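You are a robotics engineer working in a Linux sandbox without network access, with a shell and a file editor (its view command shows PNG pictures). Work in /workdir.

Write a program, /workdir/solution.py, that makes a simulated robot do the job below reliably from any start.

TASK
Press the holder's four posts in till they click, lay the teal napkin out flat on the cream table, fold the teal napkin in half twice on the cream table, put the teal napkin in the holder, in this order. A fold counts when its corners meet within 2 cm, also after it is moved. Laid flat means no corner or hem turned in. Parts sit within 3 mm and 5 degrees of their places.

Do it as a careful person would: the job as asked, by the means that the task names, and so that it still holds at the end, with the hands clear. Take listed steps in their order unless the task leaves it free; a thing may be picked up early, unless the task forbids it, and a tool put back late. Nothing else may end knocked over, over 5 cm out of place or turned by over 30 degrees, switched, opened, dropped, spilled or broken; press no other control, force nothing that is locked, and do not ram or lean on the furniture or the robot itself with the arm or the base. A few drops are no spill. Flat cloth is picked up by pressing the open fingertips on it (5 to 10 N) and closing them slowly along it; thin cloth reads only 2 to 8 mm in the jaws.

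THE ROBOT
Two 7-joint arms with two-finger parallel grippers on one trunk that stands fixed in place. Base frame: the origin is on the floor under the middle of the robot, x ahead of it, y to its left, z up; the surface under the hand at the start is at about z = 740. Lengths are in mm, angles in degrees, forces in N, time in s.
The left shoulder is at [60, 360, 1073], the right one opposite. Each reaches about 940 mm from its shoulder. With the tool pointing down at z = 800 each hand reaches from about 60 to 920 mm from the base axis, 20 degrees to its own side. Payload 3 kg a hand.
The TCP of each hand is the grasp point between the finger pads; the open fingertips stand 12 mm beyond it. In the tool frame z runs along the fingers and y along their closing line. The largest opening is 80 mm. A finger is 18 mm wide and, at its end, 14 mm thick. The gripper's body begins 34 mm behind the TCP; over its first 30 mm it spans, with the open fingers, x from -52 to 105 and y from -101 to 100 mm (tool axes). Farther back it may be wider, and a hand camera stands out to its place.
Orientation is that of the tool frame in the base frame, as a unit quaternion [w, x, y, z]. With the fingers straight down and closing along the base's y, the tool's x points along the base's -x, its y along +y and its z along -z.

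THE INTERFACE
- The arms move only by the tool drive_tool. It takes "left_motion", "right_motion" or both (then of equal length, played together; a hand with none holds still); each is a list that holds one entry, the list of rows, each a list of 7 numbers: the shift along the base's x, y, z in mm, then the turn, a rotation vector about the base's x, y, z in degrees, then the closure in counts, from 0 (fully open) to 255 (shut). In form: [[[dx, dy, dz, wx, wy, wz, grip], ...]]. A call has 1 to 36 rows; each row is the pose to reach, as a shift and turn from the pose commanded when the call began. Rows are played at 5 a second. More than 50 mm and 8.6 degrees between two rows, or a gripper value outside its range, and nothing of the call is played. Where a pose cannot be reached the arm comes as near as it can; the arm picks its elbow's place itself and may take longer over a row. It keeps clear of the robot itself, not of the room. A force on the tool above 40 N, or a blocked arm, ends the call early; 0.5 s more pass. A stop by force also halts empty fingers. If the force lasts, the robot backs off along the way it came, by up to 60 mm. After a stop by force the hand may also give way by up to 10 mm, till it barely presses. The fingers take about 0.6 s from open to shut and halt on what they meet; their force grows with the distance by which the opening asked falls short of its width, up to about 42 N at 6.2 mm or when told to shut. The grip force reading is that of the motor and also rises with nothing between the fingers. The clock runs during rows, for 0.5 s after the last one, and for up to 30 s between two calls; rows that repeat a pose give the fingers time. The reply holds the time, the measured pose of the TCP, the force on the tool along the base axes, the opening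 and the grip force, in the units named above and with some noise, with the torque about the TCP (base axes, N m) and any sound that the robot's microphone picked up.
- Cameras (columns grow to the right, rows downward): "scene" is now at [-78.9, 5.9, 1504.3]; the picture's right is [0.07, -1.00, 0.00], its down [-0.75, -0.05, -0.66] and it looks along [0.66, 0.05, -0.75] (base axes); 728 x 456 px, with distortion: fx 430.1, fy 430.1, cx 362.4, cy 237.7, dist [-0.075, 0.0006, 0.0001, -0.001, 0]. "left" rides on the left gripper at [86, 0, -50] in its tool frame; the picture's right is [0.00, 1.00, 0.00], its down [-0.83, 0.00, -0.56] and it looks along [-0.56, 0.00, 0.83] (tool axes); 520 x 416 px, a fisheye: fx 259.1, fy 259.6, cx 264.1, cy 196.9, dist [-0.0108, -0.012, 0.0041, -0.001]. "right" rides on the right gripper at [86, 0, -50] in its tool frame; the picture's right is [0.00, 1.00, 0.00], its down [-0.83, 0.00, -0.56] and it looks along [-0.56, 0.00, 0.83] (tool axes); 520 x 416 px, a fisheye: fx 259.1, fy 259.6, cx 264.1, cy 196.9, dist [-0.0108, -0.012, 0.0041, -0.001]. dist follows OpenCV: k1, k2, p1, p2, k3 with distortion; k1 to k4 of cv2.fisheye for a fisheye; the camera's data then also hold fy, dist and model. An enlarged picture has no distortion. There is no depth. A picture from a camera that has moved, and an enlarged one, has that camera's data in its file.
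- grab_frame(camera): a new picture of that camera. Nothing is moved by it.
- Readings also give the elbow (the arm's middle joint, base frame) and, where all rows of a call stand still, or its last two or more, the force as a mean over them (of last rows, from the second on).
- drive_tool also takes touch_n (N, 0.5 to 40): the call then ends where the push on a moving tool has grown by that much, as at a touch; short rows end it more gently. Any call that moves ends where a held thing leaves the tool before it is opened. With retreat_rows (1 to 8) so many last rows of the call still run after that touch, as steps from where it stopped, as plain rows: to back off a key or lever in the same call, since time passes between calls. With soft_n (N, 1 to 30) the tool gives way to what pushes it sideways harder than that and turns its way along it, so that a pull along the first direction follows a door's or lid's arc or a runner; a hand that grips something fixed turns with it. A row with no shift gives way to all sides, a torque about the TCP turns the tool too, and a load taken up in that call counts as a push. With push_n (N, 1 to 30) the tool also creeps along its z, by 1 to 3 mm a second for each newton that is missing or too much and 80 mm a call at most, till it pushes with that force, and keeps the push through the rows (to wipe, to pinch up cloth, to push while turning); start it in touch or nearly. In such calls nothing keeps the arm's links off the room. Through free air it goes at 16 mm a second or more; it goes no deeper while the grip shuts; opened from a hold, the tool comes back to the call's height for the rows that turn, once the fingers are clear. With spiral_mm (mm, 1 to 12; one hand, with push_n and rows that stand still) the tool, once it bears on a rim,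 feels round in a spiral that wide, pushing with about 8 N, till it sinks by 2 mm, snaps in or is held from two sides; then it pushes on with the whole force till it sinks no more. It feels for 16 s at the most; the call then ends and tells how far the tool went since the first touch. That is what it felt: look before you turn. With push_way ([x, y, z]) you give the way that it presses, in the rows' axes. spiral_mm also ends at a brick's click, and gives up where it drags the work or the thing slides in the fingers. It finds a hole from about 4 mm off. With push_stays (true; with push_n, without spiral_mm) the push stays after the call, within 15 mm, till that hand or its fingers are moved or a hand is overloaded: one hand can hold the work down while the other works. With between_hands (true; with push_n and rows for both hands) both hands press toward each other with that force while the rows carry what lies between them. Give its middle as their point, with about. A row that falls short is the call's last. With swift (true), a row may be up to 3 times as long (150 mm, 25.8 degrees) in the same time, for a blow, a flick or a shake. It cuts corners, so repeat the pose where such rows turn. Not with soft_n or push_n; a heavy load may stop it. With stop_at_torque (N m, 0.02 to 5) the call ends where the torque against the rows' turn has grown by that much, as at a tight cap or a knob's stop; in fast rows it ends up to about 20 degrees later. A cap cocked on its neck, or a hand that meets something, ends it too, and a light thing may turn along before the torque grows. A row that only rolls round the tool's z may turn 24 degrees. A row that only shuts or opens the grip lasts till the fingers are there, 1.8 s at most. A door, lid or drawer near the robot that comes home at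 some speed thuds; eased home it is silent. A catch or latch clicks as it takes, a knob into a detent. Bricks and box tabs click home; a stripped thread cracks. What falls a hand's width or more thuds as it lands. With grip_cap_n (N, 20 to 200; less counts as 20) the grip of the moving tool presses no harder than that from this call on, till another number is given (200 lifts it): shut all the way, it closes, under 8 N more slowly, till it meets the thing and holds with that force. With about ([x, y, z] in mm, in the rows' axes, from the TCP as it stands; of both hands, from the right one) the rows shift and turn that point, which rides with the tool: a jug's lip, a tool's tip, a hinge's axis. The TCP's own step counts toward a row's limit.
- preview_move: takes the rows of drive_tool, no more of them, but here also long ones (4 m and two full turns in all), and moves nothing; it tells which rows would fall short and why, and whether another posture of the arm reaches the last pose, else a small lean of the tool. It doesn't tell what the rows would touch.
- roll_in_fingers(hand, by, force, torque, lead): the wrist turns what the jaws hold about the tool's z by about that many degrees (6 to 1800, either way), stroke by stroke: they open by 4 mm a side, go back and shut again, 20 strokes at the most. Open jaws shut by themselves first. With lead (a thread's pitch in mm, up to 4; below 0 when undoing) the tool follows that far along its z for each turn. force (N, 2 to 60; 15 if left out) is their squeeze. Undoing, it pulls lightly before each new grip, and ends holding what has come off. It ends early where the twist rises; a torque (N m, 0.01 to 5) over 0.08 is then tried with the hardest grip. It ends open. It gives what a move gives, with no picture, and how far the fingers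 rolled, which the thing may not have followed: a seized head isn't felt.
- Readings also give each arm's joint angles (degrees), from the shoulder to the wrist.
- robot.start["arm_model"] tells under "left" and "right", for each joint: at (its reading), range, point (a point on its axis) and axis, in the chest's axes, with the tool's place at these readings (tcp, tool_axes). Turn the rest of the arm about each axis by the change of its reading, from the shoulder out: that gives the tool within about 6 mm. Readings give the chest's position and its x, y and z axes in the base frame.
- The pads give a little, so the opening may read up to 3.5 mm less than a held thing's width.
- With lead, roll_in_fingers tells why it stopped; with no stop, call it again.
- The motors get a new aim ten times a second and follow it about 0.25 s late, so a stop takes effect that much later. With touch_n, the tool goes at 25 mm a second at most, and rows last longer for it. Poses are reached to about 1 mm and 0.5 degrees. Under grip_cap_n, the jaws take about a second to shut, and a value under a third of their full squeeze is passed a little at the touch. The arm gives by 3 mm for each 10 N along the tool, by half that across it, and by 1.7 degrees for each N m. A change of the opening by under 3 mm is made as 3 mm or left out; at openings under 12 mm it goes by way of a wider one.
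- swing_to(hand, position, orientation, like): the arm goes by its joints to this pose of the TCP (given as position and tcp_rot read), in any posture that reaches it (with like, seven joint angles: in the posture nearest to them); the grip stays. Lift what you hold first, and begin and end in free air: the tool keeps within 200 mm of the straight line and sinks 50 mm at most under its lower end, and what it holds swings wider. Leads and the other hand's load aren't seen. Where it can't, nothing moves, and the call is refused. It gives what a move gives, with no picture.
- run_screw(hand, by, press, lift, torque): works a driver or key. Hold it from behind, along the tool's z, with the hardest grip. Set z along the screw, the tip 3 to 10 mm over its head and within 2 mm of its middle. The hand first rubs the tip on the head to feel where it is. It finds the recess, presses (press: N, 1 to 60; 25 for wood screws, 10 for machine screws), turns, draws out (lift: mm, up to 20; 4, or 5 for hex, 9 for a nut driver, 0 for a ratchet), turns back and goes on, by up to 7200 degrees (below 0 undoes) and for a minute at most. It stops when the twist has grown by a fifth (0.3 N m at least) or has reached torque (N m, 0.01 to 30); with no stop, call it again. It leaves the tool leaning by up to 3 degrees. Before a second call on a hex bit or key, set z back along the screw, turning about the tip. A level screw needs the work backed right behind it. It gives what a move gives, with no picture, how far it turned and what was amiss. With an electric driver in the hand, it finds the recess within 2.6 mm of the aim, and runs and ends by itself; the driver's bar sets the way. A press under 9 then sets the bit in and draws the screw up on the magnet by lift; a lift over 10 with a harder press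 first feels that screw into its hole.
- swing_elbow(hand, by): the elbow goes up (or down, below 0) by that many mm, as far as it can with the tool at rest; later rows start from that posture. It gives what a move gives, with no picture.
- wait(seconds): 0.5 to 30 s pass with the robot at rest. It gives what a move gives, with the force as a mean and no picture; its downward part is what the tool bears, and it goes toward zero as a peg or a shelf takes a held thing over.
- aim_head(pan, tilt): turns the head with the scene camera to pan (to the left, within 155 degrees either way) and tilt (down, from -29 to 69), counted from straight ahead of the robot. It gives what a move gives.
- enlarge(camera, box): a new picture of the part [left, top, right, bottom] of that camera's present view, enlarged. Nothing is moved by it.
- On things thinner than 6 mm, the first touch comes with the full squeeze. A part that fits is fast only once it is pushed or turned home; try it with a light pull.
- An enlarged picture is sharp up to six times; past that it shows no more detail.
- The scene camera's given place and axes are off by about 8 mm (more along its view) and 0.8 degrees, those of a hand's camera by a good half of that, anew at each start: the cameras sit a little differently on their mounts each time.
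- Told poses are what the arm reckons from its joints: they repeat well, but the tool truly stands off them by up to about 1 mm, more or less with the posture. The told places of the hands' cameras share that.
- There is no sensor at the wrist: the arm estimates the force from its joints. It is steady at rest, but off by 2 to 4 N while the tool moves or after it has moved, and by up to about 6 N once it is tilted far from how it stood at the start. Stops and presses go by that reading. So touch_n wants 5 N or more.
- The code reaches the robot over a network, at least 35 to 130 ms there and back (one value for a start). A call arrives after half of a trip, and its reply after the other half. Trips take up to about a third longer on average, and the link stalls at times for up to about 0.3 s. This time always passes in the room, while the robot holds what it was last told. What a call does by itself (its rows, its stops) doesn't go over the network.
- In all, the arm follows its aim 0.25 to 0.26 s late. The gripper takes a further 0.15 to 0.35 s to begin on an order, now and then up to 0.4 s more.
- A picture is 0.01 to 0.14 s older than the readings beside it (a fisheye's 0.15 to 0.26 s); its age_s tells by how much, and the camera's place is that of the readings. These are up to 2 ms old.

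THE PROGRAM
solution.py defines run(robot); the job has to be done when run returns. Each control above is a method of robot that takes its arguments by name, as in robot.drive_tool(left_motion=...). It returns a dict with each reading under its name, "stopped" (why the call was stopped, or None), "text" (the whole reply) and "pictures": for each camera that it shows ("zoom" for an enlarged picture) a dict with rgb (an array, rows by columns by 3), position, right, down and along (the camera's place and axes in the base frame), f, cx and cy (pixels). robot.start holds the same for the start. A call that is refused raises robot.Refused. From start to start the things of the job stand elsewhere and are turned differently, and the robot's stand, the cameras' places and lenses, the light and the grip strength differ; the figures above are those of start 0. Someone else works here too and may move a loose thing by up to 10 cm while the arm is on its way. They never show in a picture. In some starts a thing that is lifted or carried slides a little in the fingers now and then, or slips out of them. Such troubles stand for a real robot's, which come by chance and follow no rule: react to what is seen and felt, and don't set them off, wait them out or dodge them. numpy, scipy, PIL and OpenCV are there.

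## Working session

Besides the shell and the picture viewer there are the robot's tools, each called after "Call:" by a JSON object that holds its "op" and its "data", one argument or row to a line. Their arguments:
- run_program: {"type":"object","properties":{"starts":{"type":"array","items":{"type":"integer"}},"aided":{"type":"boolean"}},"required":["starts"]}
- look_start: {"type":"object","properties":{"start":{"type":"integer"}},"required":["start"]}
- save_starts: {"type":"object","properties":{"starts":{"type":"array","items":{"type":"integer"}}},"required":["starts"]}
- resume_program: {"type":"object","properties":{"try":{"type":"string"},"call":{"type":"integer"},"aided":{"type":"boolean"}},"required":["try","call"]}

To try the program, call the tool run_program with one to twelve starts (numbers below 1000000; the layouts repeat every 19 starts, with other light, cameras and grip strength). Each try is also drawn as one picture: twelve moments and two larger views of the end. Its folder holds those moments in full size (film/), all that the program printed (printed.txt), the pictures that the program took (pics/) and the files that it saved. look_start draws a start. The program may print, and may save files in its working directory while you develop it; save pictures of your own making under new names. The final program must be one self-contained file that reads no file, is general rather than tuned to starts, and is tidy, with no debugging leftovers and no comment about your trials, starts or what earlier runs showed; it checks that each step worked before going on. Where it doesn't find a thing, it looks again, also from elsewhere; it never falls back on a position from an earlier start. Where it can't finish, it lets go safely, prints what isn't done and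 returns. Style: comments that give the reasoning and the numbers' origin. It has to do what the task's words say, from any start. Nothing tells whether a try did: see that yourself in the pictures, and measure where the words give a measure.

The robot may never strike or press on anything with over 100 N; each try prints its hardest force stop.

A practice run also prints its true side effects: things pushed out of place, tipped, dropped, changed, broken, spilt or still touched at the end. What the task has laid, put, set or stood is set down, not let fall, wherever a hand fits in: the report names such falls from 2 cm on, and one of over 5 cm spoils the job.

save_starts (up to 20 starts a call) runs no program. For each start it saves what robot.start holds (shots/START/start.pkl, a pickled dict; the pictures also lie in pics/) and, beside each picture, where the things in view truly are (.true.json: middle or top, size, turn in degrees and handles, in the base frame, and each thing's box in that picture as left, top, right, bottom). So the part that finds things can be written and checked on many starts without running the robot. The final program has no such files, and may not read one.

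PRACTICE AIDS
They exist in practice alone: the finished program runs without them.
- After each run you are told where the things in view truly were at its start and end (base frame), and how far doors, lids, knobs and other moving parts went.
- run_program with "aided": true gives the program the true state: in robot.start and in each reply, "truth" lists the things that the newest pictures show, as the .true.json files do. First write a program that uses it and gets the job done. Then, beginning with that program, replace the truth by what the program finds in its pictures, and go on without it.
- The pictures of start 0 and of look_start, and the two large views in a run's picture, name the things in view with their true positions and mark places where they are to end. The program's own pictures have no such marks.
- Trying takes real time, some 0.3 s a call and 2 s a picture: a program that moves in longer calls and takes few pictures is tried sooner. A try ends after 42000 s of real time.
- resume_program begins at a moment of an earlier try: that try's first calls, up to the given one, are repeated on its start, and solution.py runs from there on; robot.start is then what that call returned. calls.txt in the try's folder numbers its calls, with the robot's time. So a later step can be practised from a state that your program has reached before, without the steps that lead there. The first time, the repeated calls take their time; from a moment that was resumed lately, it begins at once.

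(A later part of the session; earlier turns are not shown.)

```bash
cd /workdir; cat src/g_napkin.py; cat src/h_main.py
```

```text
# ---- Steps 2 to 4: the napkin ----

WIDEST_HOLD = 340.0     # two corners of a hem are held about 310 apart
EDGE_LOOP = 50.0        # how much of the folded napkin is in the jaws when they hold its edge
SLANT = -60.0           # the way in which the first fold is laid; both arms still reach round it
TEAL_AREA = (NAPKIN - LINE) ** 2
POINTED = 28.5          # between the bluntness of an open corner and that of one turned in
NEAT, PASSABLE, ASKEW = 12.0, 17.0, 50.0
NEAREST_X = 310.0       # the hands fold up no closer to the trunk
# By what the napkin is held: how far it then trails, how deep it hangs, and (way to go, height) at the end of laying it.
LAYS = {"tip": (450.0, 420.0, ((55, 32), (22, 9), (0, 8))), "tips": (350.0, 320.0, ((55, 32), (22, 9), (0, 8))),
        "hem": (370.0, 355.0, ((70, 50), (0, 30)))}


class Napkin:
    """Lays the napkin flat, folds it twice and puts it in the holder."""

    def __init__(self, room):
        self.room, self.rig, self.hands = room, room.rig, Hands(room)
        self.near = room.table[0] - TABLE_SIZE[0] / 2
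        self.laid = None    # where the hands last let go, and the way they were going
        self.tried = []     # (hand, place) of the pinches made so far
        self.chance = np.random.default_rng(0)

    @property
    def spot(self):
        """Where the napkin is folded: at 655 mm both wrists are well bent, if the far wall leaves room."""
        x = min(655.0, self.room.table[0] + 35)
        return np.array([x, max(x - 575, self.room.table[1] + 32)])     # the holder needs the room on its right

    def clear_lane(self):
        """Slides the holder to the table's right edge; the work is done between it and the block."""
        room = self.room
        room.slide_holder(np.array([750.0, room.table[1] - TABLE_SIZE[1] / 2 + 142,
                                    90 * round(room.holder[2] / 90)]), 15.0, 8.0)
        room.refind_block()
        right = placed(rectangle(HOLDER_SIDE, HOLDER_SIDE), room.holder)[:, 1].max()
        left = placed(rectangle(*BLOCK_SIZE), room.block)[:, 1].min()
        room.lane = min(right + 280, max((right + left) / 2, left - 225))
        log("lane", round(self.room.lane), "near", round(self.near), "between", round(right), round(left)); dump_state(room)  # DEV

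    def see(self, tag="", level=TABLE_Z + 2):
        """The napkin's outline from the head, which turns if it has to search."""
        room = self.room
        room.park()
        for aim in HEAD_AIMS:
            view, cream = room.look_from(aim), room.cream["scene"]
            rough = Outline(view, cream, room.table, level)
            if rough.found:
                low, high = rough.points.min(0) - 60, rough.points.max(0) + 60
                view = self.rig.enlarge(view, [(x, y, level) for x in (low[0], high[0]) for y in (low[1], high[1])])
                outline = Outline(view, cream, room.table, level)
                if outline.found:
                    keep(room, tag, view); log("SEE", tag, outline.box.round(), round(outline.length), round(outline.width), "fill", round(outline.fill, 3), "cell", round(outline.least_cell, 2), "area", round(outline.area / 1000), "C", sum(t.true for t in outline.tips), told(self.rig), "t", round(self.rig.now["time_s"]))  # DEV
                    return outline
        raise Trouble("the napkin is not to be seen")

    def sight(self, outline, pinches, poses):
        """Hovers and returns each hand's (view, shift of the cloth from the outline); None if that fails."""
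        if not self.hands.hover(pinches, poses):
            log("  hover failed", self.hands.poses())  # DEV
            return None
        sights = {}
        for hand, pinch in pinches.items():
            view = self.room.look(hand)
            shift, agreement = outline.shift_to(view, self.room.cream[hand], pinch.place)
            keep(self.room, "hover", view, hand); log("  shift", hand, shift, round(agreement, 2))  # DEV
            if agreement < 0.3:     # it has been moved; flat cloth in its place scores 0.8 and more, a heap 0.5
                return None
            sights[hand] = view, shift
        return sights

    def lay_way(self, hold, end, angle, grip, way):
        """The ways that lift the cloth and that lay it down behind the hands, which stop at `end`.

        Where the reach allows, the hem first touches on a slope of 1 in 3, so it trails and cannot tuck
        under; from then on the hands go ahead faster than they sink, which draws the cloth straight.
        """
        ahead, (length, hang, last) = way * heading(angle), LAYS[grip]
        for lead in (140, 110, 80, 55, 30, 10, -15):
            start = end - (length + lead) * ahead
            if start[0] > NEAREST_X and hold.poses(start, TOUCH_Z + hang + 35, angle):
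                break
        marks = ((length + lead, hang + 5), (length - 25, hang - 55)) + last
        return (hold.lift_way(start, TOUCH_Z + hang + 35, angle),
                [hold.poses(end - back * ahead, TOUCH_Z + z, angle) for back, z in marks])

    # -- laying it flat --

    def open_corner(self, place, out):
        """Brushes out the corner near that place; returns where it is, and whether it then ends in a point."""
        room, found = self.room, None
        for brushed in (False, True):
            stroke = self.hands.stroke(place, out)
            if stroke is None:
                break
            hand, way = stroke
            room.park([OTHER[hand]])
            room.travel(hand, way[0].at_height(TRAVEL_Z), rest=1)
            view = room.look(hand)
            found = find_tip(view, room.cream[hand], place, out)
            keep(room, "corner", view, hand); log("  corner", hand, place.astype(int), found and (found[0].astype(int), found[1]), corner_truth(self.rig, view, place))  # DEV
            if found is None:
                break
            way, place = [pose.moved(at(found[0] - place, 0)) for pose in way], found[0]
            if not brushed and all(room.clear(hand, pose, 0.0) for pose in way):
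                room.travel(hand, way[0].at_height(TRAVEL_Z))
                self.hands.brush(hand, way)
        return place, found is not None and found[1] < POINTED

    def trailed(self, place):
        """How far behind the hands a place lay when they last let go."""
        return 0.0 if self.laid is None else (self.laid[0] - place) @ self.laid[1]

    def lay_flat(self):
        """Takes the napkin up and lays it down till it lies flat, and returns its outline."""
        tucks, by_hem = 0, False
        for _ in range(20):
            outline = self.see("s0")
            if outline.area > 0.72 * TEAL_AREA and outline.fill > 0.83:
                # Corners that were held by their tips may have turned under; a brush would set that crease.
                every = by_hem or outline.least_cell > 0.78 and outline.area > 0.96 * TEAL_AREA
                corners = [self.open_corner(tip.place, out) for tip, out in sorted(outline.corners(), key=lambda c: c[1][1])
                           if tip.opening < 135 and (every or self.trailed(tip.place) > 190)]
                blunt = [place for place, pointed in corners if not pointed]
                outline = self.see("s0b")
                # A hem turned in leaves its cells under 0.7; ridges left by the fingers take them to 0.72 at worst.
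                if (len(corners) == 4 and not blunt and outline.least_cell > 0.7 and outline.fill > 0.935
                        and outline.area > 0.955 * TEAL_AREA):
                    log('FLAT')  # DEV
                    return outline
                for tip in outline.tips:
                    tip.blunt = any(dist(tip.place, place) < 45 for place in blunt)
                tucks += outline.area > 0.85 * TEAL_AREA and any(self.trailed(place) > 190 for place in blunt)
                log(" blunt", [b.astype(int) for b in blunt], "tucks", tucks)  # DEV
            for _, grip, pinches, angle, way in self.moves(outline):
                by_hem = grip == "hem"
                # A corner that stays turned in after hanging free is creased under; face down, it can be brushed open.
                flip = tucks >= (1 if by_hem else 3)
                if self.spread(outline, grip, pinches, angle, -way if flip else way):
                    log(" flipped" * flip)  # DEV
                    tucks, by_hem = (0, False) if flip else (tucks, by_hem)
                    break
            else:
                raise Trouble("no part of the napkin can be reached")
        raise Trouble("the napkin would not lie flat")

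    def tip_worth(self, tip):
        """How likely a tip is one of the napkin's corners; they hang lowest, so they trail when it is laid down."""
        if tip.blunt:
            return 0.0
        return ((3.0 if tip.true else np.interp(tip.opening, (60, 100, 140), (1.6, 1.0, 0.2)))
                + np.interp(self.trailed(tip.place), (70, 220), (0, 2)))

    def pair_worth(self, outline, a, b):
        """How likely two tips are the ends of one hem; from those the napkin hangs flat."""
        span, line = dist(a.place, b.place), unit(b.place - a.place)
        worth = self.tip_worth(a) + self.tip_worth(b) + np.interp(span, (150, 340, 390, 430), (0, 1.5, 1.5, -3))
        # Between opposite corners the outline is much longer than a hem.
        worth += np.interp(abs(wrap(a.along - b.along, outline.girth)), (400, 480), (0, -5))
        # A true corner's hems run off at 135 degrees to its way out.
        return worth + sum(np.interp(tip.out @ way, (-0.96, -0.86, -0.5, -0.2), (-2, 1.5, 1.5, 0))
                           for tip, way in ((a, line), (b, -line)) if tip.true)

    def tip_pinch(self, tip):
        """A blunt tip may be a corner that is turned in; the pinch keeps behind that, or it would set the crease."""
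        depth = 48 if tip.blunt else 28 if tip.true else np.interp(tip.opening, (100, 115), (28, 48))
        return Pinch(tip.place - depth * tip.out, angle_of(tip.out) + 90, slack=60)

    def moves(self, outline):
        """(worth, grip, pinches, angle, way) of the ways to take the napkin up and lay it down more open.

        An edge is drawn the way it faces, so the cloth doesn't turn over in the fingers.
        """
        moves = []
        for left, right in itertools.permutations(outline.tips, 2):
            span, angle = dist(left.place, right.place), wrap(angle_of(left.place - right.place) - 90)
            pinches = {"left": self.tip_pinch(left), "right": self.tip_pinch(right)}
            # The arms need more room when one hand is behind the other, and most with the right one ahead.
            if dist(*(pinch.place for pinch in pinches.values())) < np.interp(angle, (-60, -30, 35, 60), (260, 165, 165, 210)):
                continue
            if -60 < angle < 100:
                worth = self.pair_worth(outline, left, right) - abs(angle) / 50
                way = 1 if ((left.place + right.place) / 2 - outline.middle) @ heading(angle) > 0 else -1
                moves.append((worth, "tips", pinches, 0, way))
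                if (300 < span < 385 and outline.area > 0.63 * TEAL_AREA
                        and all(tip.opening < 122 and not tip.blunt for tip in (left, right))):
                    rakes = {hand: hem_pinch(tip.place, -way * heading(angle), -SIDE[hand] * heading(angle + 90))
                             for hand, tip in zip(HANDS, (left, right))}
                    moves.append((worth + 3, "hem", rakes, 0, way))
        for tip, hand, angle in itertools.product(outline.tips, HANDS, (-45, -35, -15)):
            moves.append((self.tip_worth(tip) - 1 - abs(angle + 35) / 70, "tip", {hand: self.tip_pinch(tip)}, angle, 1))

        def rank(move):     # a pinch that has left the cloth where it was is not worth making again and again
            repeats = sum(hand in move[2] and dist(place, move[2][hand].place) < 12 for hand, place in self.tried)
            return repeats - move[0] - 0.6 * self.chance.random()

        return sorted(moves, key=rank)

    def spread(self, outline, grip, pinches, angle, way):
        """Takes the napkin up by those pinches, draws it taut and lays it down; False if no way is found."""
        hands = self.hands
        # Either way, a flat napkin's near hem then lies where the left hand can lift it high.
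        end = np.array([max(815, self.near + 400) if way > 0 else 450, self.room.lane + 200 * heading(angle)[1]])

        def route(hold):
            lift = self.lay_way(hold, end, angle, grip, way)[0]
            hold.gap = hold.gap and max(hold.gap, 290.0 if grip == "hem" else WIDEST_HOLD)
            return lift + self.lay_way(hold, end, angle, grip, way)[1]

        poses = hands.plan(pinches, route)
        if poses is None:
            return False
        log(" move", grip, way, {h: p.place.astype(int) for h, p in pinches.items()})  # DEV
        self.tried += [(hand, pinch.place) for hand, pinch in pinches.items()]
        sights = self.sight(outline, pinches, poses)
        if sights is None:
            return True
        poses = shifted(poses, {hand: shift for hand, (_, shift) in sights.items()})
        hands.pinch(poses)
        for hand, pose in poses.items():
            deeper = pose.moved(at(12 * unit(outline.middle - pose.p[:2]), 0))
            if not hands.holds(hand) and self.room.clear(hand, deeper, 56.0):
                hands.pinch({hand: deeper}, 56.0)
        if all(map(hands.holds, poses)):
            if hands.carry(route(Hold(hands.poses()))[:5], 200):
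                hands.draw_taut(WIDEST_HOLD, 8.0)
            log("  hang", round(Hold(hands.poses()).gap), [self.rig.width(h) for h in poses], told(self.rig))  # DEV
            self.laid = end, way * heading(angle)
            if hands.carry(self.lay_way(Hold(hands.poses()), end, angle, grip, way)[1], 150) and grip == "hem":
                hands.iron_out()
                return True
        hands.let_go()
        return True

    # -- folding --

    def take_edge(self, outline, facing, length, pinch_at, route):
        """Takes up the edge that faces about that way by its ends, if a route then leads on; True if both hands hold."""
        hands, (out, reach) = self.hands, outline.side(facing)
        along = {hand: SIDE[hand] * np.sign(out[0]) * left_of(-out) for hand in HANDS}
        corners = {hand: outline.box[:2] + reach * out - length / 2 * along[hand] for hand in HANDS}
        pinches = {hand: pinch_at(corners[hand], -out, along[hand]) for hand in HANDS}
        poses = hands.plan(pinches, route)
        sights = poses and self.sight(outline, pinches, poses)
        if not sights:
            log("  no edge", poses, {h: hands.stances(h, p) for h, p in pinches.items()})  # DEV
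            return False
        shifts = {}
        for hand, (view, shift) in sights.items():
            found = find_corner(view, self.room.cream[hand], corners[hand] + shift, -out, along[hand], 26.0)
            shifts[hand] = shift if found is None else found[0] - corners[hand]
            log("  end", hand, shift, found and found[0] - corners[hand], found and near_truth(self.rig, found[0], -out, along[hand]))  # DEV
        poses = shifted(poses, shifts)
        held = hands.pinch(poses)
        probe(hands, "held")  # DEV
        for hand in HANDS:
            if held and pinches[hand].step:     # a layer that was missed still lies where the edge was
                patch = level_grid(corners[hand] + shifts[hand], -out, along[hand], (4, 20), (8, 34))
                left_behind = teal_in(self.room.look(hand), self.room.cream[hand], patch).mean()
                log("  left behind", hand, round(left_behind, 2))  # DEV
                held = left_behind < 0.3
        if not held:
            hands.shift(-18 * UP, speed=40)
            hands.let_go()
        return held

    def arc(self, hold, hem, ahead, foot):
        """The last quarter of a fold, up to 30 mm over the lower half, which lies `ahead` of its hem.

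        The fingertips end `foot` short of that hem, and keep inside the circle that would draw the cloth taut.
        """
        marks = [[NAPKIN / 2, 4] + (NAPKIN / 2 - foot - slack) * heading(turn)
                 for turn, slack in ((102, 26), (119, 26), (135, 22), (151, 12), (164, 10))] + [(foot + 1, 30)]
        return [hold.poses(hem + s * ahead, TOUCH_Z + z, wrap(angle_of(ahead), 180)) for s, z in marks]

    def fold_over(self, way, hem, ahead, foot, spans):
        """Goes that way and on along the arc; True if the hands still hold at its end.

        The hands' cameras see where the lower half's corners have come to lie, and the arc is set by that.
        They are to end {hand: span} to each side of the middle between the hands.
        """
        hands, hold = self.hands, Hold(self.hands.poses())
        for part, speed in ((slice(0, 3), 140), (slice(3, 4), 100)):
            if not hands.carry(way + self.arc(hold, hem, ahead, foot)[part], speed, rest=2):
                return False
            way, line, middles = [], np.sign(ahead[0]) * left_of(ahead), {}
            for hand in HANDS:
                view, out = self.room.look(hand), SIDE[hand] * line
                found = find_corner(view, self.room.cream[hand], hem + spans[hand] * out, ahead, -out, 50.0)
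                keep(self.room, "arc", view, hand); log("  lying", hand, found and ((found[0] - spans[hand] * out - hem) @ np.array([ahead, line]).T, near_truth(self.rig, found[0], ahead, -out)))  # DEV
                if found is not None:
                    middles[hand] = found[0] - spans[hand] * out
            if len(middles) == 2:
                # The ends are a span apart along the line, so what they differ by square to it is the hem's turn.
                ahead = unit(ahead - line * ((middles["left"] - middles["right"]) @ ahead) / sum(spans.values()))
            hem = np.mean(list(middles.values()), 0) if middles else hem
        return hands.carry(self.arc(hold, hem, ahead, foot)[4:], 70)

    def fold_first(self, outline):
        """Lifts the napkin by its near hem, lays its lower half down aslant, and comes back over that.

        Aslant, because the hands can't stand behind each other as close as the second fold would need.
        """
        hands, ahead, foot = self.hands, heading(SLANT), HEM_INSET + 3
        hem, hang = self.spot - NAPKIN / 4 * ahead, NAPKIN - HEM_INSET
        # The lower hem is drawn along the table for 100 mm before more of the cloth comes down, so it trails.
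        # More than half is laid down; rolling that back keeps the upper half taut.
        marks = ((-50, hang - 28), (25, hang - 72), (NAPKIN / 2 + 38, hang - NAPKIN / 2 - 58))

        def lead(hold):
            return next((s for s in (-140, -120, -100) if hold.poses(hem + s * ahead, TOUCH_Z + hang + 35, SLANT)), -80)

        def run_up(hold):
            return [hold.poses(hem + s * ahead, TOUCH_Z + z, SLANT) for s, z in ((lead(hold), hang + 8), *marks)]

        def lift(hold):
            return hold.lift_way(hem + lead(hold) * ahead, TOUCH_Z + hang + 35, SLANT)

        def route(hold):    # the cameras have to be on the side of the lower hem
            return max(map(abs, hold.yaws.values())) < 45 and lift(hold) + run_up(hold) + self.arc(hold, hem, ahead, foot)

        if self.take_edge(outline, 180, NAPKIN, hem_pinch, route):
            if hands.carry(lift(Hold(hands.poses())), 180):
                hands.draw_taut(Hold(hands.poses()).gap + 40, 3.0)
                probe(hands, "hang")  # DEV
                if self.fold_over(run_up(Hold(hands.poses())), hem, ahead, foot, dict.fromkeys(HANDS, NAPKIN / 2)):
                    return hands.iron_out()
            hands.let_go()

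    def fold_second(self, outline):
        """Draws the strip nearer by its near end, till the hands reach its far end, and lays the one on the other."""
        hands, ahead, foot = self.hands, outline.side(180)[0], EDGE_JAWS[2] - 6
        hem = outline.box[:2] - NAPKIN / 2 * ahead
        hem += max(0.0, dist(hem, SHOULDER["right"][:2]) - 760) * ahead

        def lift(hold):     # a strip held 185 mm up sags so that its end trails 245 mm behind
            return [hold.poses(hem + s * ahead, TOUCH_Z + z, wrap(angle_of(ahead), 180)) for s, z in ((245, 185), (228, 112))]

        if self.take_edge(outline, 180, NAPKIN / 2, functools.partial(edge_pinch, layers=2),
                          lambda hold: lift(hold) + self.arc(hold, hem, ahead, foot)):
            hold = Hold(hands.poses())
            hands.carry(lift(hold), 70)
            probe(hands, "drawn")  # DEV
            if self.fold_over([], hem, ahead, foot, {hand: hold.gap / 2 + EDGE_INSET[hand] for hand in HANDS}):
                hands.shift(-16 * UP, speed=40)
                hands.press(3.0, HANDS)
                probe(hands, "down")  # DEV
            hands.let_go(1)

    def strip_misfit(self, outline):
        """About how far the corners are from meeting: each half sticks out by half of it."""
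        return max(abs(outline.length - 367), 2 * abs(outline.width - 187), 400 * (0.955 - outline.fill))

    def square_misfit(self, outline):
        return max(2 * abs(outline.length - 190), 2 * abs(outline.width - 183), 400 * (0.955 - outline.fill))

    # -- into the holder --

    def fetch_holder(self, outline):
        """Slides the holder to where both hands reach it, just to the right of the folded napkin."""
        room = self.room
        room.slide_holder(np.array([580.0, outline.points[:, 1].min() - 155, 90 * round(room.holder[2] / 90)]), 10.0, 10.0)

    def load(self, outline):
        """Takes the folded napkin by its far edge, where the corners are, and lays it down between the posts."""
        hands, holder = self.hands, self.room.holder
        angle, hang = wrap(holder[2], 90), NAPKIN / 2 - EDGE_LOOP
        # The crease passes 15 mm over the posts; at the end the hands' bodies are just over them.
        marks = ((-95, hang + 70), (-100, hang + 8), (-60, hang - 15), (-10, 75), (30, 36), (NAPKIN / 4 - EDGE_LOOP, 22))

        def route(hold):
            lay = [hold.poses(holder[:2] + s * heading(angle), HOLDER_Z + TIP + z, angle) for s, z in marks]
            high = HOLDER_Z + TIP + marks[0][1]
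            over = hold.lift_way(holder[:2] + marks[0][0] * heading(angle), high, angle)
            return [poses and {h: pose.at_height(high) for h, pose in poses.items()} for poses in over] + lay[1:]

        if self.take_edge(outline, SLANT + 90, NAPKIN / 2, functools.partial(edge_pinch, layers=4), route):
            way = route(Hold(hands.poses()))
            if hands.carry(way[:5], 130, rest=4):
                probe(hands, "hang")  # DEV
                hands.carry(way[5:], 70)
            probe(hands, "down")  # DEV
            hands.let_go()

    def is_loaded(self, outline):
        own = own_places(outline.points, self.room.holder)
        return np.abs(own).max() < 125 and outline.length < 205 and outline.width > 145 and outline.fill > 0.88

    def halve(self, outline, fold, misfit):
        """Makes a fold and checks it; returns the folded napkin's outline, or None if it has come out wrong."""
        area = outline.area
        for _ in range(3):
            fold(outline)
            probe(self.hands, "after")  # DEV
            outline = self.see(fold.__name__)
            if outline.area < 0.92 * area:     # else it has not been got hold of
                break
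        log(" misfit", round(misfit(outline)))  # DEV
        return outline if misfit(outline) < PASSABLE else None

    def put_in_holder(self, outline):
        """True once the folded napkin is seen to lie between the posts."""
        for _ in range(3):
            self.fetch_holder(outline)
            outline = self.see("fetched")
            if self.square_misfit(outline) > ASKEW:
                break
            self.load(outline)
            probe(self.hands, "after")  # DEV
            outline = self.see("loaded", HOLDER_Z + 6)
            if self.is_loaded(outline):
                return True
        return False

    def run(self):
        """Where a step has failed its check, it all begins again with laying the napkin flat."""
        for _ in range(5):
            self.clear_lane()
            outline = self.halve(self.lay_flat(), self.fold_first, self.strip_misfit)
            outline = outline and self.halve(outline, self.fold_second, self.square_misfit)
            if outline and self.put_in_holder(outline):
                return
        raise Trouble("the napkin is not folded and in the holder")
# ---- The job ----

def run(robot):
    room = Room(robot)
    left_to_do = ["posts pressed in", "napkin laid flat, folded twice and put in the holder"]
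    try:
        if not (room.survey() or room.survey()):
            raise Trouble("the holder's holes could not be made out")
        Posts(room).run()
        left_to_do.pop(0)
        log("posts done", room.rig.now["time_s"])  # DEV
        Napkin(room).run()
        left_to_do.pop(0)
    except Trouble as trouble:
        print(f"Not done: {'; '.join(left_to_do)} ({trouble}).")
    if room.home is not None:
        room.slide_holder(room.home)
    room.park()
    Napkin(room).see("end", HOLDER_Z + 6)  # DEV
```

```bash
cd /workdir; cat src/c_room.py; cat src/zdev.py; cat src/build.py
```

```text
# ---- The work place ----

PARK = {"left": Pose([430.0, 380.0, 1250.0]), "right": Pose([430.0, -330.0, 1250.0])}  # out of the head's view
PARK_JOINTS = (0, -33, 0, 124, 0, 89, 0)
HEAD_AIMS = ((8, 44), (20, 52), (-8, 52), (8, 36))     # the first takes in the whole table
TRAVEL_Z = 890.0    # a carried post's foot then clears the other posts and the crumpled napkin (about 830)
POST_JAWS = 32.0    # leaves 9 mm a side round a post
HOLDER_GRIP_Z = 792.0   # the TCP at a seated post: the hand's body is then 13 mm over the others
# The hand's body with its camera, and the wrist above it (tool axes), from the robot's description.
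HAND_BODY = np.array([[x, y, z] for x, y in ((-40, -101), (-52, 0), (-40, 101), (40, 101), (110, 25), (110, -25), (40, -101))
                      for z in (-34, -100)] + [[-55, 0, -200], [55, 0, -200], [0, 55, -200], [0, -55, -200]], float)
HAND_BOXES = [((-40, -101, -100), (40, 101, -34)), ((-52, -30, -100), (110, 30, -34))]    # the same as two boxes


class Room:
    """What is known of the table and the rigid things on it, and safe ways round them."""

    def __init__(self, robot):
        self.rig = Rig(robot)
        self.cream = {}
        self.table = self.holder = self.block = None
        self.seated = set()     # the holder's holes that have their posts
        self.in_block = []      # the block's seats that may hold a post
        self.lane = 0.0         # the y along which the napkin is worked
        self.home = None        # where the holder stood before it was slid anywhere

    # -- moving --

    def wall_gap(self, pose):
        """How far the hand stays inside the table's edges at the walls, and 5 mm off the counter on its right."""
        own = own_places(pose.p + HAND_BODY @ pose.rot.T, self.table)
        return min(*(np.array(TABLE_SIZE) / 2 - own.max(0)), TABLE_SIZE[1] / 2 + COUNTER_GAP - 5 + own[:, 1].min())

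    def leeway(self, pose, jaws):
        """How far hand and fingers stay from the standing posts and from the holder's and the block's rims.

        These all rise from the table, so where a pose is clear, the way straight down to it is clear too.
        """
        posts = [*placed(HOLES, self.holder)[list(self.seated)], *placed(SEATS, self.block)[list(set(self.in_block))]]
        balls = [(*post, z, BALL_RADIUS) for post in posts
                 for z in np.linspace(HOLDER_Z, POST_FOOT_Z + POST_LENGTH - BALL_RADIUS, 7)]
        # The rims count from 4 mm under their tops, so that fingers may stand on those.
        boxes = placed(rectangle(HOLDER_SIDE, HOLDER_SIDE), self.holder), placed(rectangle(*BLOCK_SIZE), self.block)
        rims = np.vstack([np.linspace(box, np.roll(box, 1, 0), 30).reshape(-1, 2) for box in boxes])
        balls = np.vstack(balls + [np.c_[rims, np.tile([HOLDER_Z - 4, 0.0], (len(rims), 1))]])
        own = (balls[:, :3] - pose.p) @ pose.rot
        span = np.array([FINGER[0] / 2, jaws / 2 + FINGER[1] + 1])
        return min(np.min(np.linalg.norm(own - np.clip(own, low, high), axis=1) - balls[:, 3])
                   for low, high in HAND_BOXES + [(at(-span, -34), at(span, TIP))])

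    def clear(self, hand, pose, jaws):
        """Whether a hand may stand there: within reach, its body off walls and table, and 3 mm off the rigid things."""
        return (reaches(hand, pose) and self.wall_gap(pose) > 0 and min(pose.p[2] + HAND_BODY @ pose.rot[2]) > TABLE_Z + 12
                and (pose.p[2] > TRAVEL_Z or self.leeway(pose, jaws) > 3))

    def pose_at(self, hand, p, prefer=None, turns=range(-180, 181, 5), tilts=(0,), spare=0.0):
        """A pose at p that reach and walls allow, turned and tilted as little as may be; or None."""
        prefer = bearing(hand, p) if prefer is None else prefer
        for tilt in tilts:
            poses = [tilted(p, prefer + turn, tilt) for turn in turns]
            poses = [pose for pose in poses if reaches(hand, pose, spare) and self.wall_gap(pose) > -10]
            if poses:
                return min(poses, key=lambda pose: abs(pose.yaw - prefer) - 4 * min(self.wall_gap(pose), 10))
        return None

    def travel(self, hand, goal, height=TRAVEL_Z, **options):
        """Up, across and down to a pose. False if the hand was stopped or fell short."""
        start = self.rig.pose(hand)
        way = [goal]
        if goal.p[2] < height:
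            way.insert(0, goal.at_height(height))
        if start.p[2] < height - 3:
            way.insert(0, start.at_height(height))
        if dist(start.p[:2], goal.p[:2]) < 25 and abs(start.yaw - goal.yaw) < 10:
            way = [goal]
        reply = self.rig.follow({hand: way}, **options)
        self.mind_elbow(hand)
        return not reply["stopped"] and dist(self.rig.pose(hand).p, goal.p) < 8

    def mind_elbow(self, hand):
        """Untwists the left arm when its elbow, some 70 mm thick, strays toward the wall."""
        if hand == "left" and self.rig.now["left_elbow"][1] > self.table[1] + TABLE_SIZE[1] / 2 - 115:
            pose, joints = self.rig.pose(hand), list(self.rig.now["left_joint angles"])
            joints[0], joints[2] = -bearing(hand, pose.p), 0.0
            self.rig.swing(hand, pose, joints)

    def park(self, hands=HANDS):
        """Takes the hands out of the head's view; by the joints, which also resets the elbows."""
        away = {h: self.rig.pose(h) for h in hands if dist(self.rig.pose(h).p, PARK[h].p) > 10}
        # Such a swing may sink by 50 mm.
        low = {h: pose.at_height(TRAVEL_Z + 55) for h, pose in away.items() if pose.p[2] < TRAVEL_Z + 50}
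        if low:
            self.rig.go(low)
        for hand in away:
            self.rig.swing(hand, PARK[hand], PARK_JOINTS)

    def settle(self, hand, goal):
        """Takes out the millimetre or two by which a long move ends off its goal."""
        for _ in range(3):
            if dist(self.rig.pose(hand).p, goal.p) > 0.5:
                self.rig.go({hand: goal}, rest=1)

    # -- looking --

    def look_from(self, aim):
        """The head's view with that pan and tilt."""
        if dist(self.rig.now["head pan, tilt"], aim) > 1:
            self.rig.note(self.rig.robot.aim_head(pan=aim[0], tilt=aim[1]))
        return self.look("scene")

    def look_closely(self, outline):
        """An enlarged view from the head of that outline on the table."""
        return self.rig.enlarge(self.look("scene"), [at(p, TABLE_Z) for p in outline])

    def look(self, camera):
        view = self.rig.look(camera)
        if camera not in self.cream:
            # Before the table is found: the part ahead of the robot that any table it works at covers.
            area = (placed(rectangle(450, 750), (675, 75, 0)) if self.table is None
                    else placed(rectangle(*TABLE_SIZE), self.table))
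            self.cream[camera] = cream_of(view, area)
        return view

    def find_things(self):
        """Table, holder and block from the head's camera, turning the head if one is missing."""
        for aim in HEAD_AIMS:
            view, cream = self.look_from(aim), self.cream["scene"]
            table = find_table(view, cream)
            holder = None if table is None else find_holder(view, cream, table)
            block = None if holder is None else find_block(view, cream, table, holder)
            if block is not None:
                self.table, self.holder, self.block = table, holder, block
                return view
        raise Trouble("the table, the holder or the posts' block was not found")

    def survey(self):
        """Finds the things, and the cameras' mount errors from the holder's holes seen from several sides."""
        self.park()
        scene = self.find_things()
        sightings = []

        def sight(camera, view):
            holder = find_holder(view, self.cream[camera], self.table)
            if holder is not None:
                holder[2] = self.holder[2] + wrap(holder[2] - self.holder[2], 90)
                if dist(holder[:2], self.holder[:2]) < 60:
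                    sightings.extend((camera, view.picture, k, view.project(at(place, HOLDER_Z)))
                                     for k, place in holes_in(view, holder).items())

        sight("scene", self.rig.enlarge(scene, [at(p, HOLDER_Z) for p in placed(rectangle(400, 400), self.holder)]))
        for hand in HANDS:
            away = heading(bearing(hand, self.holder))
            short = max(0.0, dist(self.holder[:2], SHOULDER[hand][:2]) - 720)
            spot = self.holder[:2] - away * short
            spot[1] = max(spot[1], self.table[1] - TABLE_SIZE[1] / 2 + 150)
            for turn, z in ((40, 950), (-35, 1000), (-115, 1000)):
                self.travel(hand, Pose(at(spot, z), angle_of(away) + turn * SIDE[hand], away * min(short / 8, 15)), rest=1)
                sight(hand, self.look(hand))
            self.park([hand])
        if min(sum(s[0] == camera for s in sightings) for camera in self.rig.mount) < 3:
            return False
        mounts, holder = fit_mounts(sightings, self.holder)
        self.rig.mount.update(mounts)
        self.find_things()
        if dist(holder[:2], self.holder[:2]) < 8:
            self.holder = holder
        return True

    def refind_holder(self):
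        """The holder's pose anew from the head, with its holes keeping their numbers."""
        self.park()
        for aim, loaded in itertools.product(HEAD_AIMS, (False, True)):
            holder = find_holder(self.look_from(aim), self.cream["scene"], self.table, loaded)
            if holder is not None:
                self.holder = np.r_[holder[:2], self.holder[2] + wrap(holder[2] - self.holder[2], 90)]
                return
        raise Trouble("the holder is no longer to be seen")

    def refind_block(self):
        """The block's pose anew from the head, unless the closer look before still agrees with that."""
        self.park()
        block = find_block(self.look_from(HEAD_AIMS[0]), self.cream["scene"], self.table, self.holder)
        if block is not None and dist(block[:2], self.block[:2]) > 18:
            self.block = np.r_[block[:2], self.block[2] + wrap(block[2] - self.block[2], 180)]

    def grip_post(self, hand, pose, foot_z):
        """Shuts the jaws on the upright post near that pose, after a last look; False if it isn't there."""
        self.travel(hand, pose.at_height(foot_z + POST_LENGTH + 47), opening=POST_JAWS, rest=1)
        place, score = find_upright_post(self.look(hand), self.cream[hand], pose.p, foot_z, 16.0)
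        if score < POST_SEEN:
            return False
        pose = Pose(at(place, pose.p[2]), pose.yaw, pose.lean)
        above = pose.at_height(foot_z + POST_LENGTH + TIP + 6)
        self.rig.go({hand: above})
        self.settle(hand, above)
        self.rig.go({hand: pose}, touch_n=8)
        if self.rig.pose(hand).p[2] < above.p[2] - 15:     # past the post's top, so it is between the fingers
            self.settle(hand, pose)
            self.rig.set_jaws([hand], 0.0, rows=2)
        log("  grip", hand, pose, "w", self.rig.width(hand), "t", self.rig.now["time_s"])  # DEV
        if not self.holds_post(hand):
            self.let_go_post(hand)
        return self.holds_post(hand)

    def holds_post(self, hand):
        return abs(self.rig.width(hand) - 2 * POST_RADIUS) < 3.0

    def let_go_post(self, hand):
        self.rig.set_jaws([hand], POST_JAWS, rows=3)
        self.rig.go({hand: self.rig.pose(hand).at_height(TRAVEL_Z)}, speed=150)

    def slide_holder(self, goal, near=10.0, square=5.0):
        """Slides the holder by a seated post to within `near` mm and `square` degrees of a pose."""
        for _ in range(6 if len(self.seated) > 1 else 2):     # by one post it can hardly be turned
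            self.refind_holder()
            self.home = self.holder if self.home is None else self.home
            log("  slide: holder", self.holder, "goal", goal, devtruth(self.rig, "napkin holder"), "t", self.rig.now["time_s"])  # DEV
            if dist(self.holder[:2], goal[:2]) < near and abs(self.holder[2] - goal[2]) < square:
                return True
            move = next(filter(None, (self.holder_move(hand, self.holder + part * (goal - self.holder))
                                      for part in (1.0, 0.5) for hand in HANDS[::-1])), None)
            if move is None:
                return False
            hand, start, end = move
            if self.grip_post(hand, start, POST_FOOT_Z):
                self.rig.go({hand: end}, speed=60)
                log("    slid", start, end, self.rig.force(hand), self.rig.now[hand + "_ft_torque"])  # DEV
                self.let_go_post(hand)
        return False

    def holder_move(self, hand, goal):
        """(hand, pose at a post, pose at that post's goal), or None.

        A round post turns in the jaws under about 0.25 N m, so the one is taken about which the
        table's friction has the least moment: in line with the shift, or off it to suit the turn.
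        """
        shift, turn = goal[:2] - self.holder[:2], goal[2] - self.holder[2]
        spin = 103.0 ** 2 * math.radians(turn)      # friction acts 103 mm from such a square's middle on average

        def moment(k):
            arms = [placed(HOLES[k], pose) - pose[:2] for pose in (self.holder, goal)]
            return max(abs(spin - left_of(arm) @ shift) for arm in arms)

        for k in sorted(self.seated, key=moment):
            here, there = (at(placed(HOLES[k], pose), HOLDER_GRIP_Z) for pose in (self.holder, goal))
            for swing in sorted(range(-100, 101, 10), key=abs):
                yaw = bearing(hand, here) + swing - turn / 2
                ends = Pose(here, yaw), Pose(there, yaw + turn)
                if all(reaches(hand, pose, 5.0) and self.wall_gap(pose) > 5 for pose in ends):
                    return (hand, *ends)
        return None

    def sight_block(self):
        """Takes the block's exact pose from close by, True if it could; if it has been moved, the head finds it again."""
        for _ in range(3):
            spot = at(self.block, 915.0)
            spot[1] = min(spot[1], self.table[1] + TABLE_SIZE[1] / 2 - 115)
            spot[:2] = within_reach("left", spot, 750.0)
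            along = wrap(self.block[2], 180)
            pose = self.pose_at("left", spot, along, tilts=(0, -15))
            if pose is not None and self.travel("left", pose, rest=1):
                view, cream = self.look("left"), self.cream["left"]
                rough = find_block(view, cream, self.table, self.holder)
                if rough is not None:
                    rough[2] = self.block[2] + wrap(rough[2] - self.block[2], 180)
                    exact = refine_block(view, cream, rough)
                    near = dist(rough[:2], self.block[:2]) < 40
                    self.block = rough if exact is None else exact
                    if exact is not None and near:
                        return True
                    continue
            self.refind_block()
        return False

    def level_at(self, p):
        """The height of what lies under a place: the holder's top or the table's."""
        outline = placed(rectangle(HOLDER_SIDE, HOLDER_SIDE), self.holder).astype(np.float32)
        return HOLDER_Z if cv2.pointPolygonTest(outline, (float(p[0]), float(p[1])), False) > 0 else TABLE_Z

    def bare_table(self):
        """A chart, and its cells of table that bear neither the block nor the napkin."""
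        chart, view = Chart(self.table, np.array([360.0, 510.0]), 5.0), self.look("scene")
        teal = view.sample(chart.grid(TABLE_Z + 1), tints(view, self.cream["scene"]))[..., 0] < -0.15
        return chart, (chart.mask(placed(rectangle(*TABLE_SIZE), self.table)) & ~(teal & seen(view, chart.grid(TABLE_Z)))
                       & ~chart.mask(placed(rectangle(*BLOCK_SIZE), self.block)))

    def open_spot(self, radius):
        """A place that both hands reach, with bare table for up to that radius round it."""
        chart, bare = self.bare_table()
        bare &= ~chart.mask(placed(rectangle(HOLDER_SIDE, HOLDER_SIDE), self.holder))
        space, places = ndimage.distance_transform_edt(bare) * chart.step, chart.grid(0)[..., :2]
        for hand in HANDS:
            span = np.linalg.norm(places - SHOULDER[hand][:2], axis=-1)
            space[(span > 740) | (span < 430)] = 0
        score = np.minimum(space, radius) - 0.02 * np.linalg.norm(places - self.holder[:2], axis=-1)
        return places[np.unravel_index(score.argmax(), score.shape)]


def within_reach(hand, p, radius):
    """The level place nearest to p that lies within that radius of the hand's shoulder."""
    out = np.asarray(p[:2]) - SHOULDER[hand][:2]
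    return SHOULDER[hand][:2] + unit(out) * min(np.linalg.norm(out), radius)
SAVED=[]
def nap(rig):
    t=rig.now.get('truth') or []; t=t['things'] if isinstance(t,dict) else t
    return next((x for x in t if x['name']=='teal napkin'),None)
def corners(rig):
    n=nap(rig); return None if n is None else np.array(n['own_corners'])
def keep(room,tag,v,camera='scene'):
    SAVED.append(dict(tag=tag,camera=camera,picture=v.picture,mount=room.rig.mount[camera],cream=room.cream[camera],truth=nap(room.rig),table=room.table,holder=room.holder,block=room.block))
    pickle.dump(SAVED,open('seen.pkl','wb'))
def dump_state(room):
    pickle.dump(dict(mount=room.rig.mount,cream=room.cream,table=room.table,holder=room.holder,block=room.block,home=room.home,lane=room.lane,seated=room.seated),open('state.pkl','wb'))
def restore(room):
    import base64
    s=pickle.loads(base64.b64decode(STATE)); room.rig.mount.update(s.pop('mount')); room.__dict__.update(s); dump_state(room)
def told(rig):
    n=nap(rig)
    if n is None: return ''
    C=np.array(n['own_corners']); d=lambda i,j: round(dist(C[i],C[j]))
    return f"| open {n['lies_open']} top {n['top_z']:.0f} hems {d(0,1)} {d(1,2)} {d(2,3)} {d(3,0)} diag {d(0,2)} {d(1,3)} z {C[:,2].astype(int)}"
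def centring(rig,poses,ahead,offset):
    C=corners(rig)
    if C is None: return ''
    C=C[:,:2]; s=C@ahead; lo,hi=C[s<s.mean()],C[s>=s.mean()]; a=left_of(ahead); out=[]
    for h,p in poses.items():
        f=lambda S: np.interp(p.p[:2]@a,*zip(*sorted((c@a,c@ahead) for c in S))) if np.ptp(S@a)>100 else (S@ahead).mean()
        out.append(round(float(p.p[:2]@ahead-(f(lo)+f(hi))/2),1))
    return out,'border ok' if (C[0]-C.mean(0))@offset>0 else 'BORDER WRONG'
HOLDERS=np.array([[604, -82], [653, -169], [452, -187], [489, -148], [570, -197], [602, -277], [557, -118], [490, -12], [662, -166], [627, -216], [660, -147], [669, -214], [530, -87], [694, -195], [519, -75], [468, -175], [546, -122], [789, -148], [729, -228]])
def K(room): return int(np.argmin(np.linalg.norm(HOLDERS-room.home[:2],axis=1)))
def corner_truth(rig,view,place):
    C=corners(rig)
    if C is None: return ''
    k=int(np.argmin(np.linalg.norm(C[:,:2]-place,axis=1))); out=unit(C[k,:2]-C[:,:2].mean(0))
    return f"c{k} out {(C[k,:2]-place)@out:.0f} z {C[k,2]-740:.0f}"
def near_truth(rig,place,ahead,across):
    C=corners(rig)
    if C is None: return ''
    return [(k,round((c[:2]-place)@ahead),round((c[:2]-place)@across)) for k,c in enumerate(C) if dist(c[:2],place)<45 and c[2]<770]
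def probe(H,tag):
    rig=H.rig
    if 'truth' not in rig.now: return
    for h in H.pinches: keep(H.room,tag,rig.look(h),h)
    C=corners(rig)
    if C is None: return
    hold=Hold(H.poses()); F=np.array([at(heading(hold.angle),0),at(heading(hold.angle+90),0),UP]); h=next(iter(H.pinches))
    log('  @'+tag,round(hold.gap),[rig.width(h) for h in H.pinches],[(F@(c-rig.pose(h).p)).round().astype(int).tolist() for c in C])
def gaps(rig,tag,ahead):
    rig.look('scene'); C=corners(rig)
    if C is None: return
    F=np.array([at(ahead,0),at(left_of(ahead),0),UP]); base=C[np.argmin(C[:,2])]
    log('  #'+tag,'max',round(max(dist(a,b) for a in C for b in C)),[(F@(c-base)).round().astype(int).tolist() for c in C])
import sys,glob,re
# usage: build.py main_file [final]
parts=sorted(glob.glob('/workdir/src/[a-y]_*.py'))+[f'/workdir/src/{sys.argv[1]}']
final='final' in sys.argv
if not final: parts.insert(-1,'/workdir/src/zdev.py')
out=[]
for p in parts:
    t=open(p).read()
    if final:
        t=re.sub(r'(?ms)^[ ]*# DEV<\n.*?^[ ]*# DEV>\n','',t)
        t=''.join(l for l in t.splitlines(True) if '# DEV' not in l)
    out.append(t.strip('\n')+'\n')
st=[a[6:] for a in sys.argv if a.startswith('state=')]
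if st:
    import base64; out.append('STATE=%r\n'%base64.b64encode(open(f'/workdir/runs/{st[0]}/state.pkl','rb').read()))
src='\n\n'.join(out)
src=re.sub(r'\n{4,}','\n\n\n',src)
compile(src,'solution.py','exec')
open('/workdir/solution.py','w').write(src)
print(len(src.splitlines()),'lines')
```

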